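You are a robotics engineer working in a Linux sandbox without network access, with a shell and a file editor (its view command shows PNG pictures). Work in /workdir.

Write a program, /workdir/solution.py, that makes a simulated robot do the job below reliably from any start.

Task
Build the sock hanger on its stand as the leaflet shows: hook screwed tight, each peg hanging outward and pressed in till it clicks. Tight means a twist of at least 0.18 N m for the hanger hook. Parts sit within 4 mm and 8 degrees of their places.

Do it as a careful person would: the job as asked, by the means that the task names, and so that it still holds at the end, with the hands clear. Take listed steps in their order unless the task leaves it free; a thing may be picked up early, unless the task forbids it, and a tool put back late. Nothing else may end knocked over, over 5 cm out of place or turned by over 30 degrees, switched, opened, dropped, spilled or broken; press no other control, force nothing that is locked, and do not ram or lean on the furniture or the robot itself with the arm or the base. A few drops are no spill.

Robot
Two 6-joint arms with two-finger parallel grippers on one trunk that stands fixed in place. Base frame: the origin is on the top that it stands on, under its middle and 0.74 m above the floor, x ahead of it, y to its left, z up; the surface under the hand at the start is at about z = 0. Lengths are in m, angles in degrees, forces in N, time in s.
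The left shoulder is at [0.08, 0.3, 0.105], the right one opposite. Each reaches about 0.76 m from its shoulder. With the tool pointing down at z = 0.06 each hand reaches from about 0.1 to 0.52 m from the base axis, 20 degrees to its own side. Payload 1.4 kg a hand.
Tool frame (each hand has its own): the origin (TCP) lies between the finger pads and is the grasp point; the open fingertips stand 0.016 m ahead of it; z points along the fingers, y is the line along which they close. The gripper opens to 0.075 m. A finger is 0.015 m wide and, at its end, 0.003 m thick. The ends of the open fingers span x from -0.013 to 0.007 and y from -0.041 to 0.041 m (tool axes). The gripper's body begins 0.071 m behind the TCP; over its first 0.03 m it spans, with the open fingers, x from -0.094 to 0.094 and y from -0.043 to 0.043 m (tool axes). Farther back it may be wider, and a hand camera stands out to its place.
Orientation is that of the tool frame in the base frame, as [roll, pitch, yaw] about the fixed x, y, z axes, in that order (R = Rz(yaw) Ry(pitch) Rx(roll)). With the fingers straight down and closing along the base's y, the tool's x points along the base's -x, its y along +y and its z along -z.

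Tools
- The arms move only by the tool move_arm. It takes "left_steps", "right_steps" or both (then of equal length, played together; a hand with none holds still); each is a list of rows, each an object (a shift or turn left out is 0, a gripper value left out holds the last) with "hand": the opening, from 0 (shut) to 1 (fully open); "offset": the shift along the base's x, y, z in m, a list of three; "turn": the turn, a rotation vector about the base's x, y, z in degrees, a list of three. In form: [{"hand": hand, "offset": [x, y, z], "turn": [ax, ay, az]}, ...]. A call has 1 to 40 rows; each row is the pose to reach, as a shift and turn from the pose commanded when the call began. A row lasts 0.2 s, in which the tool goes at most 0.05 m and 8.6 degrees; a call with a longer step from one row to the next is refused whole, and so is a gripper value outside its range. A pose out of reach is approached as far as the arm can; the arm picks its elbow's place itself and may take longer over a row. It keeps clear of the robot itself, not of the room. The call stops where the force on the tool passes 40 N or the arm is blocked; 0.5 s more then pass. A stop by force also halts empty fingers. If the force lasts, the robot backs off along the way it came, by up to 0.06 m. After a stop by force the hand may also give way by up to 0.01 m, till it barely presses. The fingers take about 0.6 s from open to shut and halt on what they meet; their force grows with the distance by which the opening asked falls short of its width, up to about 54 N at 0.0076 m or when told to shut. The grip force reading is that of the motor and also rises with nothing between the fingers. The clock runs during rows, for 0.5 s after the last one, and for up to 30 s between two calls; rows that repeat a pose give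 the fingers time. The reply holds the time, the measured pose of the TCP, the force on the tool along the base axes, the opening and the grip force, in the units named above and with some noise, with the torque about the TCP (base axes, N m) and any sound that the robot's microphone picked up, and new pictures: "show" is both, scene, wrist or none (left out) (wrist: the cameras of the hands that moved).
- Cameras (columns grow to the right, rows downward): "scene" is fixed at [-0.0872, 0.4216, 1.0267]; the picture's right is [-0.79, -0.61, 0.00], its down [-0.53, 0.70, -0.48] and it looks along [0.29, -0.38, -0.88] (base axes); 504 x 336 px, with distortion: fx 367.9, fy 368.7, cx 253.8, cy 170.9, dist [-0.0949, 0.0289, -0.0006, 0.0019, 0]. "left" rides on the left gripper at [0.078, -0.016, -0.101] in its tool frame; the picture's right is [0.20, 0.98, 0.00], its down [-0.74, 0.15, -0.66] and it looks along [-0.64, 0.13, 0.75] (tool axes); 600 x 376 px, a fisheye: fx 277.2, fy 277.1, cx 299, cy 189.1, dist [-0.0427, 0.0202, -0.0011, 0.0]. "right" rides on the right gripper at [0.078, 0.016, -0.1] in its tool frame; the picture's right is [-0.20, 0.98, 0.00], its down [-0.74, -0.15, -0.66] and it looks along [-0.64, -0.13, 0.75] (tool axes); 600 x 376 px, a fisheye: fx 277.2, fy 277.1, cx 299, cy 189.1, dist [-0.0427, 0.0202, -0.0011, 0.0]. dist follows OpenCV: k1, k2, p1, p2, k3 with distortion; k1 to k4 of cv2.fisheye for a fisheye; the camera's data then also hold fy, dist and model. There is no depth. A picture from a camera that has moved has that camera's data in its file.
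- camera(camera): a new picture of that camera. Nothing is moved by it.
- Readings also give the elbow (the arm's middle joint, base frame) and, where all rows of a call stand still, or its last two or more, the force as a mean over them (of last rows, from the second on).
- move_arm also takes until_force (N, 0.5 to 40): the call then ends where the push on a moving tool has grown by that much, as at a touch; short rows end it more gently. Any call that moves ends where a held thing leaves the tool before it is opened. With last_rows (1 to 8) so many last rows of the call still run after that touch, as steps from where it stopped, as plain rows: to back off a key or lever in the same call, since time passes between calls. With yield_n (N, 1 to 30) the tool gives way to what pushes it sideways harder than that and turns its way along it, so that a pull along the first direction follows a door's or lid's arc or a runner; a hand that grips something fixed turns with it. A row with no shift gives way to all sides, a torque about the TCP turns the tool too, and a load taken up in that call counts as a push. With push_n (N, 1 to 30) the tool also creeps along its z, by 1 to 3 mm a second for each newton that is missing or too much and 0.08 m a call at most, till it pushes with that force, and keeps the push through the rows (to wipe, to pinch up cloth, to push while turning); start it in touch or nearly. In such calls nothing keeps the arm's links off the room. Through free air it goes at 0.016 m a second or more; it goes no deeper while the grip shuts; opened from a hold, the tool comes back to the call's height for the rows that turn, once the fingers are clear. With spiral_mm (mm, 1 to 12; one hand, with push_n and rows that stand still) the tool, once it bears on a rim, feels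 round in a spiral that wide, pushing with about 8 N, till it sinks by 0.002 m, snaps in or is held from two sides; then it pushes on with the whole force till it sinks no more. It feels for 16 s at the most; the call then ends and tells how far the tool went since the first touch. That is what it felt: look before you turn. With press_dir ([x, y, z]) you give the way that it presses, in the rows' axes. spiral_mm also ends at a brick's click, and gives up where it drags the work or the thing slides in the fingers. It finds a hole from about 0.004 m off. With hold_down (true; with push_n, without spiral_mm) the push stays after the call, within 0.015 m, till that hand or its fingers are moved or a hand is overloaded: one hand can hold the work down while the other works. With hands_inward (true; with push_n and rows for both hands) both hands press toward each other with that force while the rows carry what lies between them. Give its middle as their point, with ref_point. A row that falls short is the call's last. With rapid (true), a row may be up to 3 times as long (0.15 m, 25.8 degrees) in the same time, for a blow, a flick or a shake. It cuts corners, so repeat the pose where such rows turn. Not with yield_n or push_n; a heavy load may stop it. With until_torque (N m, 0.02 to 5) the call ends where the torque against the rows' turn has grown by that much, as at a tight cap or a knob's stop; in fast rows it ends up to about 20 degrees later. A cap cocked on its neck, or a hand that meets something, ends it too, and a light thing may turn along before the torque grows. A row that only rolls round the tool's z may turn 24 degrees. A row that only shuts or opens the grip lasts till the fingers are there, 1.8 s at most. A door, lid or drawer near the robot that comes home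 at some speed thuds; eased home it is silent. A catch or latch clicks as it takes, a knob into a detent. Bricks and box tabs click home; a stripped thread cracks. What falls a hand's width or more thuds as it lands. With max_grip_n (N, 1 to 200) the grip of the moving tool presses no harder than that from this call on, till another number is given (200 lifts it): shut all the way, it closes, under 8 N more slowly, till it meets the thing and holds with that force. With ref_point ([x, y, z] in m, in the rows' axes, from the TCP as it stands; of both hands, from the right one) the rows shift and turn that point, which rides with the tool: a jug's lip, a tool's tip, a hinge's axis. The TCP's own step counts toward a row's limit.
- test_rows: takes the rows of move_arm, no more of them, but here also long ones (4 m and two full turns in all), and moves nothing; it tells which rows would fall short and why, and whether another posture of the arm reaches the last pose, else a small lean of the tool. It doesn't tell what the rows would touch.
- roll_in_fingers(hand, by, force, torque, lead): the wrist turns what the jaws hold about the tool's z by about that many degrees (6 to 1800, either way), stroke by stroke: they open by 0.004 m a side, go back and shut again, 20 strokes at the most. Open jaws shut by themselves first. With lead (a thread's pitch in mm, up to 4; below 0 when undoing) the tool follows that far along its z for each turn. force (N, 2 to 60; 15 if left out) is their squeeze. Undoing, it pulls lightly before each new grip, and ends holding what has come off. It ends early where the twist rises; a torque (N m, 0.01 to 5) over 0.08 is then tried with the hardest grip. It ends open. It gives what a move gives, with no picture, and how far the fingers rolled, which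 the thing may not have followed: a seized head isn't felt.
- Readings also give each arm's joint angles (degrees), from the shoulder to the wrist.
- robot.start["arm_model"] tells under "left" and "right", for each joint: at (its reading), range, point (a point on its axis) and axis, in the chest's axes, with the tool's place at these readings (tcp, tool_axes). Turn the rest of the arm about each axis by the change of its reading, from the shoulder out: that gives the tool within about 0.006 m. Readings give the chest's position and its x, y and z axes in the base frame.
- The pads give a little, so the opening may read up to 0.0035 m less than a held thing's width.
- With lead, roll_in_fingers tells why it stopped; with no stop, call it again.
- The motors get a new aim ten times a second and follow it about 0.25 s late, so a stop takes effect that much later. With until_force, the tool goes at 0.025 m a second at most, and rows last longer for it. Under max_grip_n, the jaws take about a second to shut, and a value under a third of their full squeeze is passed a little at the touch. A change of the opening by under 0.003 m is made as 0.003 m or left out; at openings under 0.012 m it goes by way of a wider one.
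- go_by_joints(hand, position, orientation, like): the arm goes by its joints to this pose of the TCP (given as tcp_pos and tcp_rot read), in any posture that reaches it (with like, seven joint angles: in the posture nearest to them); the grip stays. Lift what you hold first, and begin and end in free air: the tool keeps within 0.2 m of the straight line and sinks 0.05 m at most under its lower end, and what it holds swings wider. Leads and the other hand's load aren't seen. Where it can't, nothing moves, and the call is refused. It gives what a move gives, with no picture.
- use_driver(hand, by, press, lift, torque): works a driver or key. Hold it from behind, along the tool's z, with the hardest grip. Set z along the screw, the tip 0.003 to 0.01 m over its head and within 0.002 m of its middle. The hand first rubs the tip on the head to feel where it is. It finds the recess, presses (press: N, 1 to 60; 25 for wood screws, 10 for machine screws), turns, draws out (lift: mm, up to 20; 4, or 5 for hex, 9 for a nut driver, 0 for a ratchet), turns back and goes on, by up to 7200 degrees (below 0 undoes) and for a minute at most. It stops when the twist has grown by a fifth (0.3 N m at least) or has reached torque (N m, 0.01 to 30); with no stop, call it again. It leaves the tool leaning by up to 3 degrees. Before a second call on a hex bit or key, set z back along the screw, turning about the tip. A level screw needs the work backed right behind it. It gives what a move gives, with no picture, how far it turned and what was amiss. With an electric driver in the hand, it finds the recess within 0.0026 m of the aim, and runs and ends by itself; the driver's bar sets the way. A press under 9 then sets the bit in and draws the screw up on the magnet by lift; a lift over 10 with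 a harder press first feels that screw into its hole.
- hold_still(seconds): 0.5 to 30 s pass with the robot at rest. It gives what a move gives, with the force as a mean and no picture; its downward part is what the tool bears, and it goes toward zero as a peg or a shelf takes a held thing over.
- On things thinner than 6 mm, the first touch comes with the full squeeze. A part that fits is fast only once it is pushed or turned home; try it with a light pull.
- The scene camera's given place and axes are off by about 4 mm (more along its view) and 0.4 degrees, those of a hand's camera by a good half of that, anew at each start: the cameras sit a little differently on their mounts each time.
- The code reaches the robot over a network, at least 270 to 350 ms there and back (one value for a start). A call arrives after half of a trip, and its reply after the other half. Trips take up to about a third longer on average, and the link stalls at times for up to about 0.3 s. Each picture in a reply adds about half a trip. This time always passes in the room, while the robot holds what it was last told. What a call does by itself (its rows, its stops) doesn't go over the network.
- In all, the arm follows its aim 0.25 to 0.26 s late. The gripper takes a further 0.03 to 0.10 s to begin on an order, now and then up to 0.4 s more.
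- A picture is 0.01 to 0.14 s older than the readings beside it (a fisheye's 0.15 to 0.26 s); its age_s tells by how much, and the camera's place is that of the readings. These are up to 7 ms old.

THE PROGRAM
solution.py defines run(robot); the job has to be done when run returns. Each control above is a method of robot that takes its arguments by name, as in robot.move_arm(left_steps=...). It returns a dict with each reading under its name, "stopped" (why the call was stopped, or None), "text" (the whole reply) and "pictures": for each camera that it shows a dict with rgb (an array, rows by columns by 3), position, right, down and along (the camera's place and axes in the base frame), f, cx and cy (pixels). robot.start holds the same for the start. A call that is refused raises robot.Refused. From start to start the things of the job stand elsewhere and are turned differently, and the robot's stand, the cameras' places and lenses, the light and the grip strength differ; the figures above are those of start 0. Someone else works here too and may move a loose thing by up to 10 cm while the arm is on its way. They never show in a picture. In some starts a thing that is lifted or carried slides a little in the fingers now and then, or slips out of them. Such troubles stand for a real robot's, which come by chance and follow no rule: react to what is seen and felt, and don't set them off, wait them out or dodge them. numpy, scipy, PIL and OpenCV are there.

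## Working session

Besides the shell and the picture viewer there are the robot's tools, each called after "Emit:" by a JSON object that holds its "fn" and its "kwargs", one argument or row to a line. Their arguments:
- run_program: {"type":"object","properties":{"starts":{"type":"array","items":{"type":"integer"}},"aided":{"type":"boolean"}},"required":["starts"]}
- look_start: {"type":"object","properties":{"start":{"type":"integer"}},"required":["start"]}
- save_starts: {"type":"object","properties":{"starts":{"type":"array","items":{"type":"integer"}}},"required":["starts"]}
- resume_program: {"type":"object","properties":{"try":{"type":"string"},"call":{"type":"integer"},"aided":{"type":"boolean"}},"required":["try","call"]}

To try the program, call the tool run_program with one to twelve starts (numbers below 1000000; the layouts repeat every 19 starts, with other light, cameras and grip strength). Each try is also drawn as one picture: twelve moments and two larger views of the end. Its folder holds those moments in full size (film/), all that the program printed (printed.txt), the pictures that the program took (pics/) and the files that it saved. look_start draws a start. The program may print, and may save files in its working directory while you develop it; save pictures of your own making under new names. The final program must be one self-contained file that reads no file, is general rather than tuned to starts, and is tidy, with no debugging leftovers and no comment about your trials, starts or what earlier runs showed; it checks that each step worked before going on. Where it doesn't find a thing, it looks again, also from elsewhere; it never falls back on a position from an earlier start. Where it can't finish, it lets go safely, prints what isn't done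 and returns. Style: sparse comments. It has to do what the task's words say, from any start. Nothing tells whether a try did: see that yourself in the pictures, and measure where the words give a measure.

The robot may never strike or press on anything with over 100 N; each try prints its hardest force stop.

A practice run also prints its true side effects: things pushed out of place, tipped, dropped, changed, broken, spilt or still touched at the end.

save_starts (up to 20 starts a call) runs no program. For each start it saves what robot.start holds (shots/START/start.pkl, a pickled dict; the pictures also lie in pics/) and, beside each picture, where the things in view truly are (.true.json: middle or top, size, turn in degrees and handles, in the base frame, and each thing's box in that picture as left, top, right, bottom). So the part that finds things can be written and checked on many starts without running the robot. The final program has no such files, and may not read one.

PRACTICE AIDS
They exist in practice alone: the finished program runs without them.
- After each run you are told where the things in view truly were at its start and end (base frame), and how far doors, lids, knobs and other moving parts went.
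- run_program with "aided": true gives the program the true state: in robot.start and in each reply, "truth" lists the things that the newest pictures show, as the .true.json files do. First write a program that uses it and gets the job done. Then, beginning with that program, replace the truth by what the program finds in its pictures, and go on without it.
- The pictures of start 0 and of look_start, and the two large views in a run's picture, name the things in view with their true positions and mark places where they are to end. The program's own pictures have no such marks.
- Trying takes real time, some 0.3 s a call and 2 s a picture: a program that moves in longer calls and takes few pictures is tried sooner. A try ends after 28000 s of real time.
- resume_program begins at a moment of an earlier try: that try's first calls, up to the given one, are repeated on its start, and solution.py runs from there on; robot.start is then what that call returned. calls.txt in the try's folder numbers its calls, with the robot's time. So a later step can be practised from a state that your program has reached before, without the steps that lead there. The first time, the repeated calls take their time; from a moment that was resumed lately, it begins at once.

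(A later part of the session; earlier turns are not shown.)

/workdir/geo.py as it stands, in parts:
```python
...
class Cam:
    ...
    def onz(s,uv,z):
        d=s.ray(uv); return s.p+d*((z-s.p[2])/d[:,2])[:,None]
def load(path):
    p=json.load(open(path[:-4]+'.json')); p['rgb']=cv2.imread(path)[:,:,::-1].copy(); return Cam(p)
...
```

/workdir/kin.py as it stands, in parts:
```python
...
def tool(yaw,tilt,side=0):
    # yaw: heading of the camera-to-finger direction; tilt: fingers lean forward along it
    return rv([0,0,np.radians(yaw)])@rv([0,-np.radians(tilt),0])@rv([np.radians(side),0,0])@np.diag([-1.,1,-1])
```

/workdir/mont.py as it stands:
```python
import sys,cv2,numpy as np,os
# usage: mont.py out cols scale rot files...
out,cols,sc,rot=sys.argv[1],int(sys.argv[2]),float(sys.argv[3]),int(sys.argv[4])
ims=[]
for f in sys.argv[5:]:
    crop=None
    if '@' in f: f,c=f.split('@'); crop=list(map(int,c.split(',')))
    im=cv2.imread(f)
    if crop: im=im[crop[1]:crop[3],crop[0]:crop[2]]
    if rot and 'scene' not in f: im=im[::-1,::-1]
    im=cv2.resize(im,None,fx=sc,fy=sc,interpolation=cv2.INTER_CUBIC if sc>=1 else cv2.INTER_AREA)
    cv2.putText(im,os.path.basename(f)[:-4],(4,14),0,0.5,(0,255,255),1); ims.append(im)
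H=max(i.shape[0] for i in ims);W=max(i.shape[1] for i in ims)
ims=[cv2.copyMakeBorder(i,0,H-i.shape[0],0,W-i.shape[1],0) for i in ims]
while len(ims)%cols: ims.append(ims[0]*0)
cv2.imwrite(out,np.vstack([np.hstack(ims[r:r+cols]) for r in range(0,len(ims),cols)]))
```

View /workdir/v/a.png

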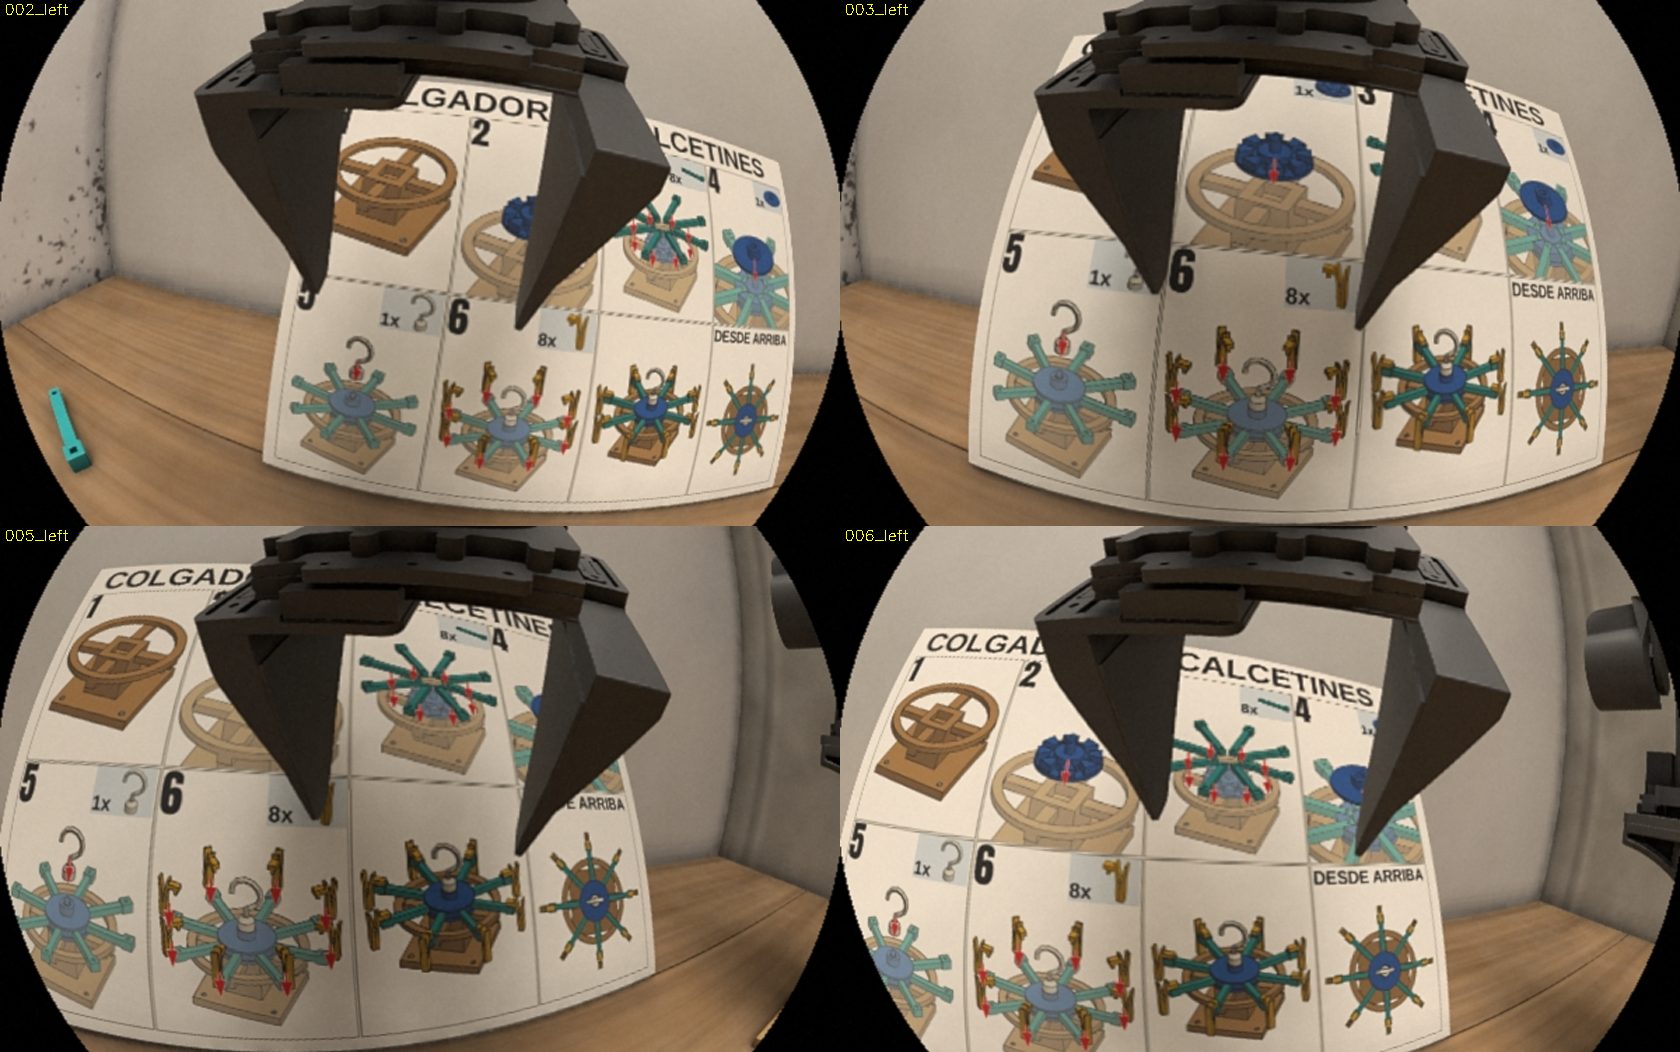

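View /workdir/v/b.png

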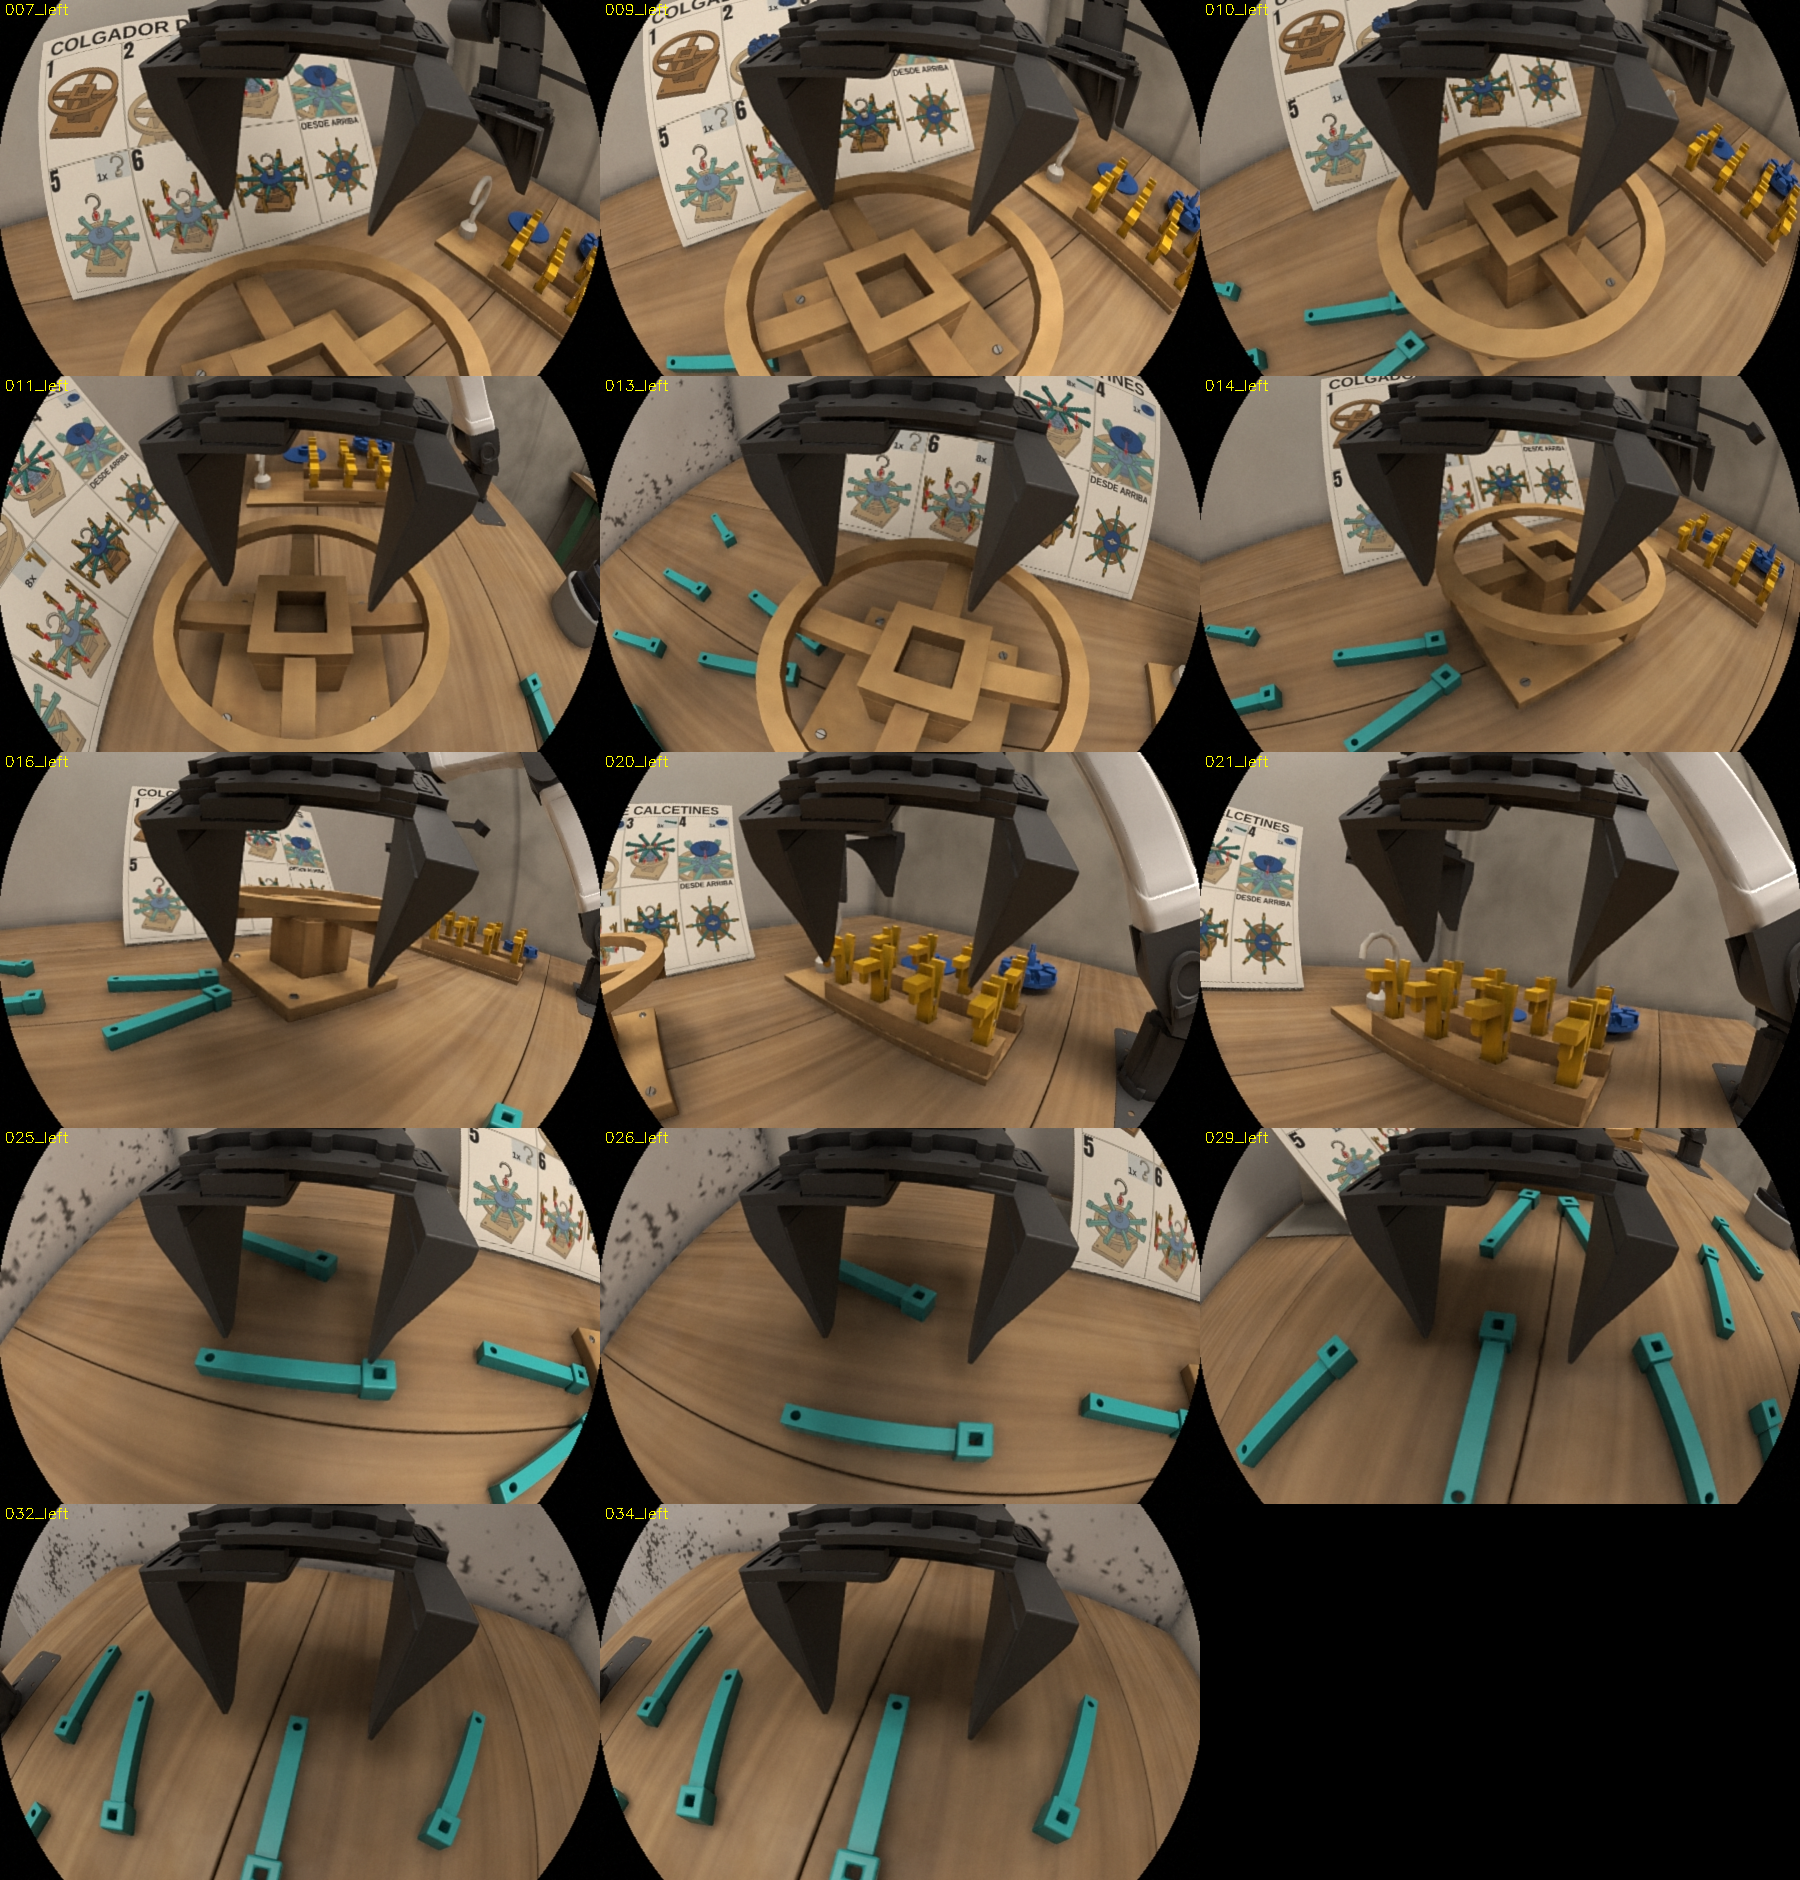

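View /workdir/v/c.png

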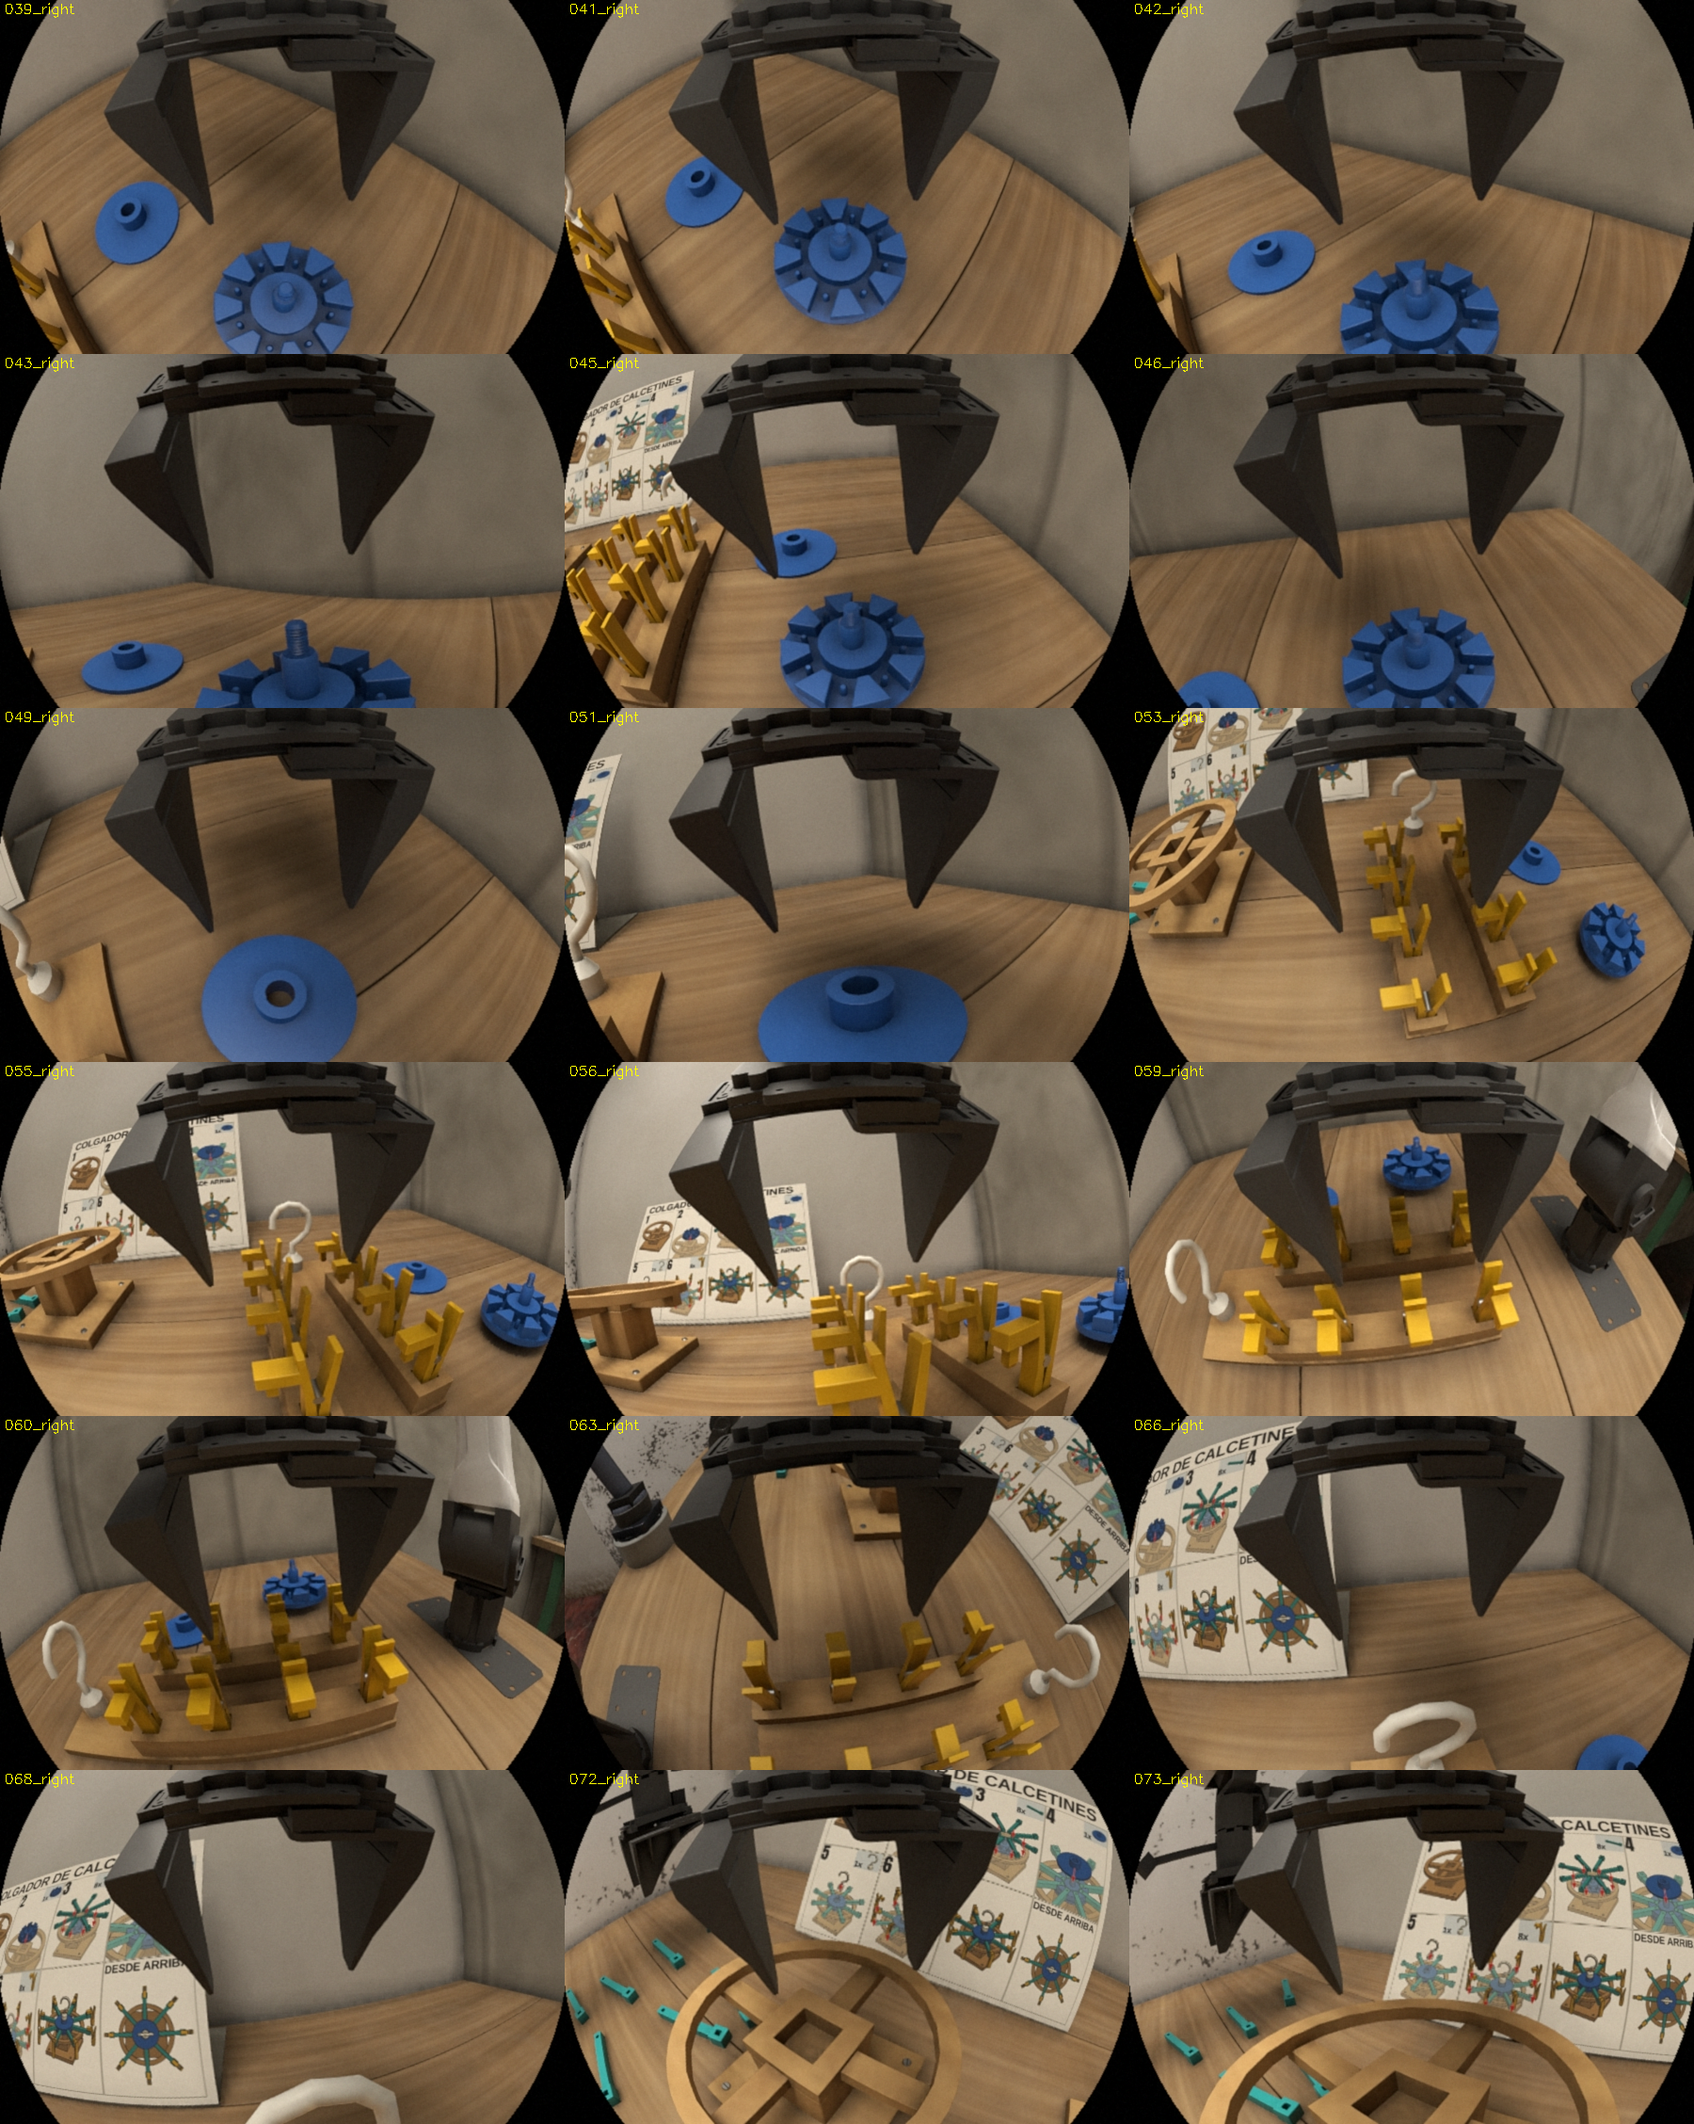

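```bash
cd /workdir; cat > zoom.py <<'EOF'
import sys,cv2,numpy as np,os
# zoom.py out cols scale file@x0,y0,x1,y1 ...   (picture turned upright; ticks in raw pixel coordinates)
def zoom(im,c,sc,name='',gain=1.0,rot=True,draw=None):
    x0,y0,x1,y1=c
    z=cv2.resize(np.clip(im[y0:y1,x0:x1]*gain,0,255).astype(np.uint8),None,fx=sc,fy=sc,interpolation=cv2.INTER_CUBIC)
    if draw is not None:
        for pts,col in draw:
            for u,v in pts:
                if np.isfinite(u+v): cv2.circle(z,(int(((u-x0+.5)*sc-.5)*16),int(((v-y0+.5)*sc-.5)*16)),12,col,-1,cv2.LINE_AA,4)
    if rot: z=z[::-1,::-1].copy()
    H,W=z.shape[:2]
    for x in range((x0+19)//20*20,x1,20):
        u=int((x-x0+.5)*sc); u=W-1-u if rot else u
        cv2.line(z,(u,0),(u,6),(0,255,255)); cv2.putText(z,str(x),(u-12,18),0,0.35,(0,255,255))
    for y in range((y0+19)//20*20,y1,20):
        v=int((y-y0+.5)*sc); v=H-1-v if rot else v
        cv2.line(z,(0,v),(6,v),(0,255,255)); cv2.putText(z,str(y),(8,v+4),0,0.35,(0,255,255))
    cv2.putText(z,name,(40,H-6),0,0.45,(255,255,255))
    return z
def tile(ims,cols,out):
    H=max(i.shape[0] for i in ims);W=max(i.shape[1] for i in ims)
    ims=[cv2.copyMakeBorder(i,0,H-i.shape[0],0,W-i.shape[1],0) for i in ims]
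    while len(ims)%cols: ims.append(ims[0]*0)
    cv2.imwrite(out,np.vstack([np.hstack(ims[r:r+cols]) for r in range(0,len(ims),cols)]))
if __name__=='__main__':
    ims=[]
    for f in sys.argv[4:]:
        f,c=f.split('@'); c=list(map(int,c.split(',')))
        ims.append(zoom(cv2.imread(f),c,float(sys.argv[3]),os.path.basename(f)[:-4],1.3))
    tile(ims,int(sys.argv[2]),sys.argv[1])
EOF
P=runs/003_start0/pics; python3 zoom.py v/a.png 3 3.6 $P/041_right.png@230,25,385,175 $P/043_right.png@205,0,360,150 $P/045_right.png@215,0,370,150 $P/056_right.png@40,10,195,160 $P/056_right.png@200,0,355,150 $P/021_left.png@170,10,325,160 $P/053_right.png@220,15,375,165 $P/060_right.png@160,20,315,170 $P/021_left.png@0,40,155,190
```

```text
(no output)
```

View /workdir/v/a.png

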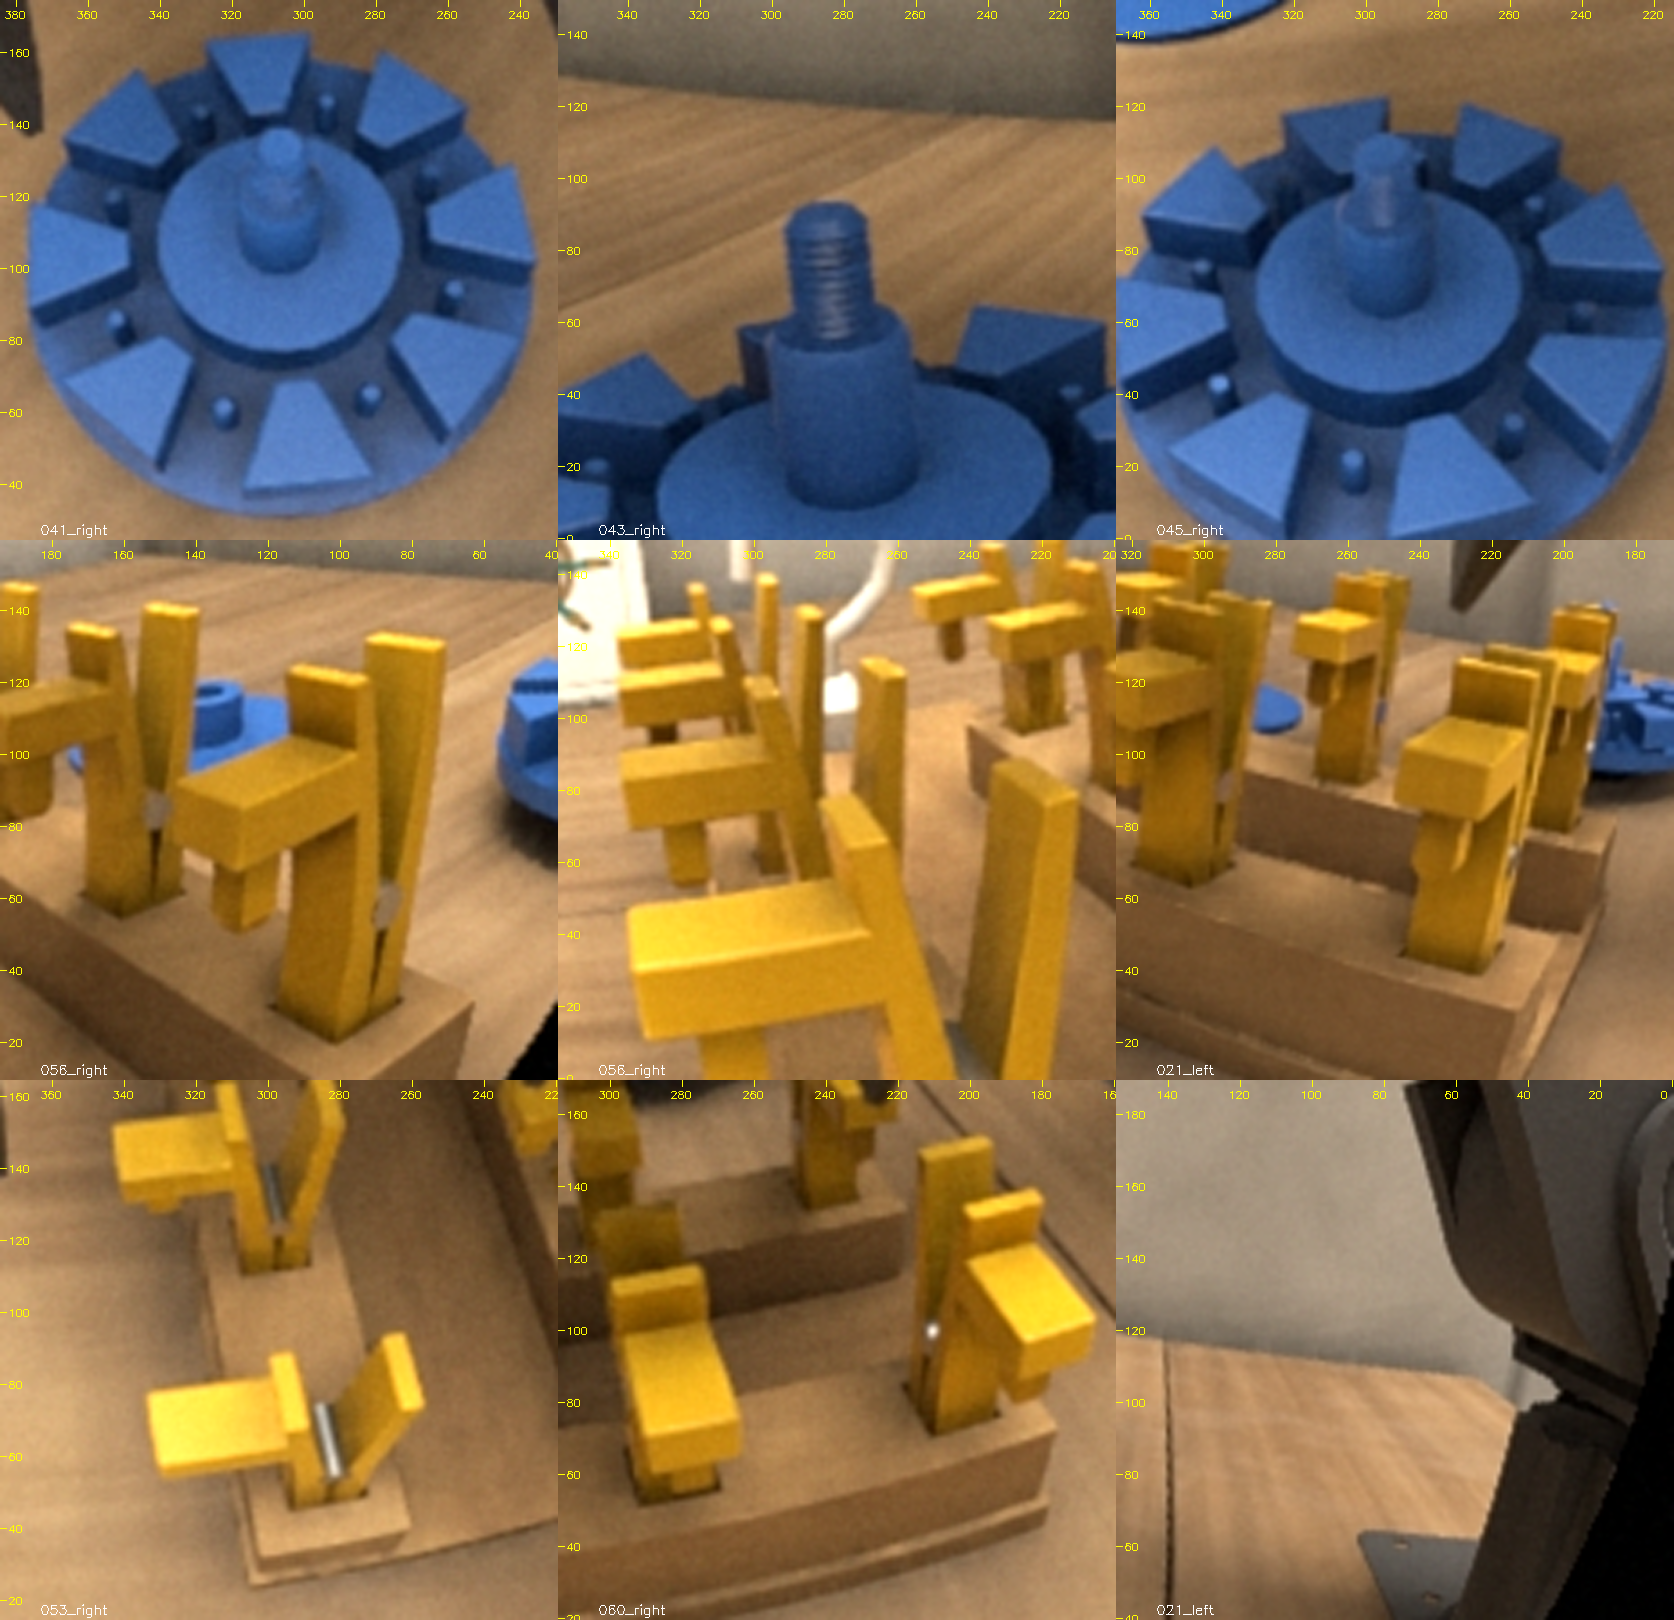

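```bash
cd /workdir
cat > pick.py <<'EOF'
# hand-picked points -> rough shape by bundle adjustment
from geo import *
from scipy.optimize import least_squares
P='runs/003_start0/pics/'
def unz(X,Y,c,sc): return (c[2]-0.5-X/sc, c[3]-0.5-Y/sc)
c=load(P+'041_right.png'); B=(230,25,385,175)
for z in (0.028,):
  for n,(X,Y) in dict(a=(207,41),b=(307,35),c=(287,112),d=(243,115),e=(246,490),f=(371,477),g=(319,381),h=(276,385),boss_l=(158,245),boss_r=(403,243),pin1=(371,393),pin2=(200,113)).items():
    print(n,np.round(c.onz(unz(X,Y,B,3.6),z)[0]-[0.234,-0.458,0],4))
for f in ['009_left','010_left','011_left','013_left','072_right']:
    c=load(P+f+'.png'); print(f,c.p)
EOF
python3 pick.py; P=runs/003_start0/pics; python3 zoom.py v/a.png 2 2.4 $P/010_left.png@120,0,440,260 $P/011_left.png@135,0,455,260 $P/016_left.png@170,60,490,260 $P/025_left.png@140,60,460,260
```

```text
a [ 0.0465 -0.0228  0.028 ]
b [ 0.0324 -0.0358  0.028 ]
c [ 0.0245 -0.02    0.028 ]
d [ 0.0303 -0.0145  0.028 ]
e [-0.0141  0.0378  0.028 ]
f [-0.0277  0.0243  0.028 ]
g [-0.0114  0.0164  0.028 ]
h [-0.0065  0.0212  0.028 ]
boss_l [0.0247 0.0145 0.028 ]
boss_r [-0.0074 -0.0117  0.028 ]
pin1 [-0.0192  0.013   0.028 ]
pin2 [ 0.0367 -0.0099  0.028 ]
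009_left [0.3176 0.0603 0.2129]
010_left [0.2924 0.0942 0.2164]
011_left [0.3799 0.1202 0.2209]
013_left [0.3164 0.0203 0.2171]
072_right [ 0.317  -0.0503  0.219 ]
```

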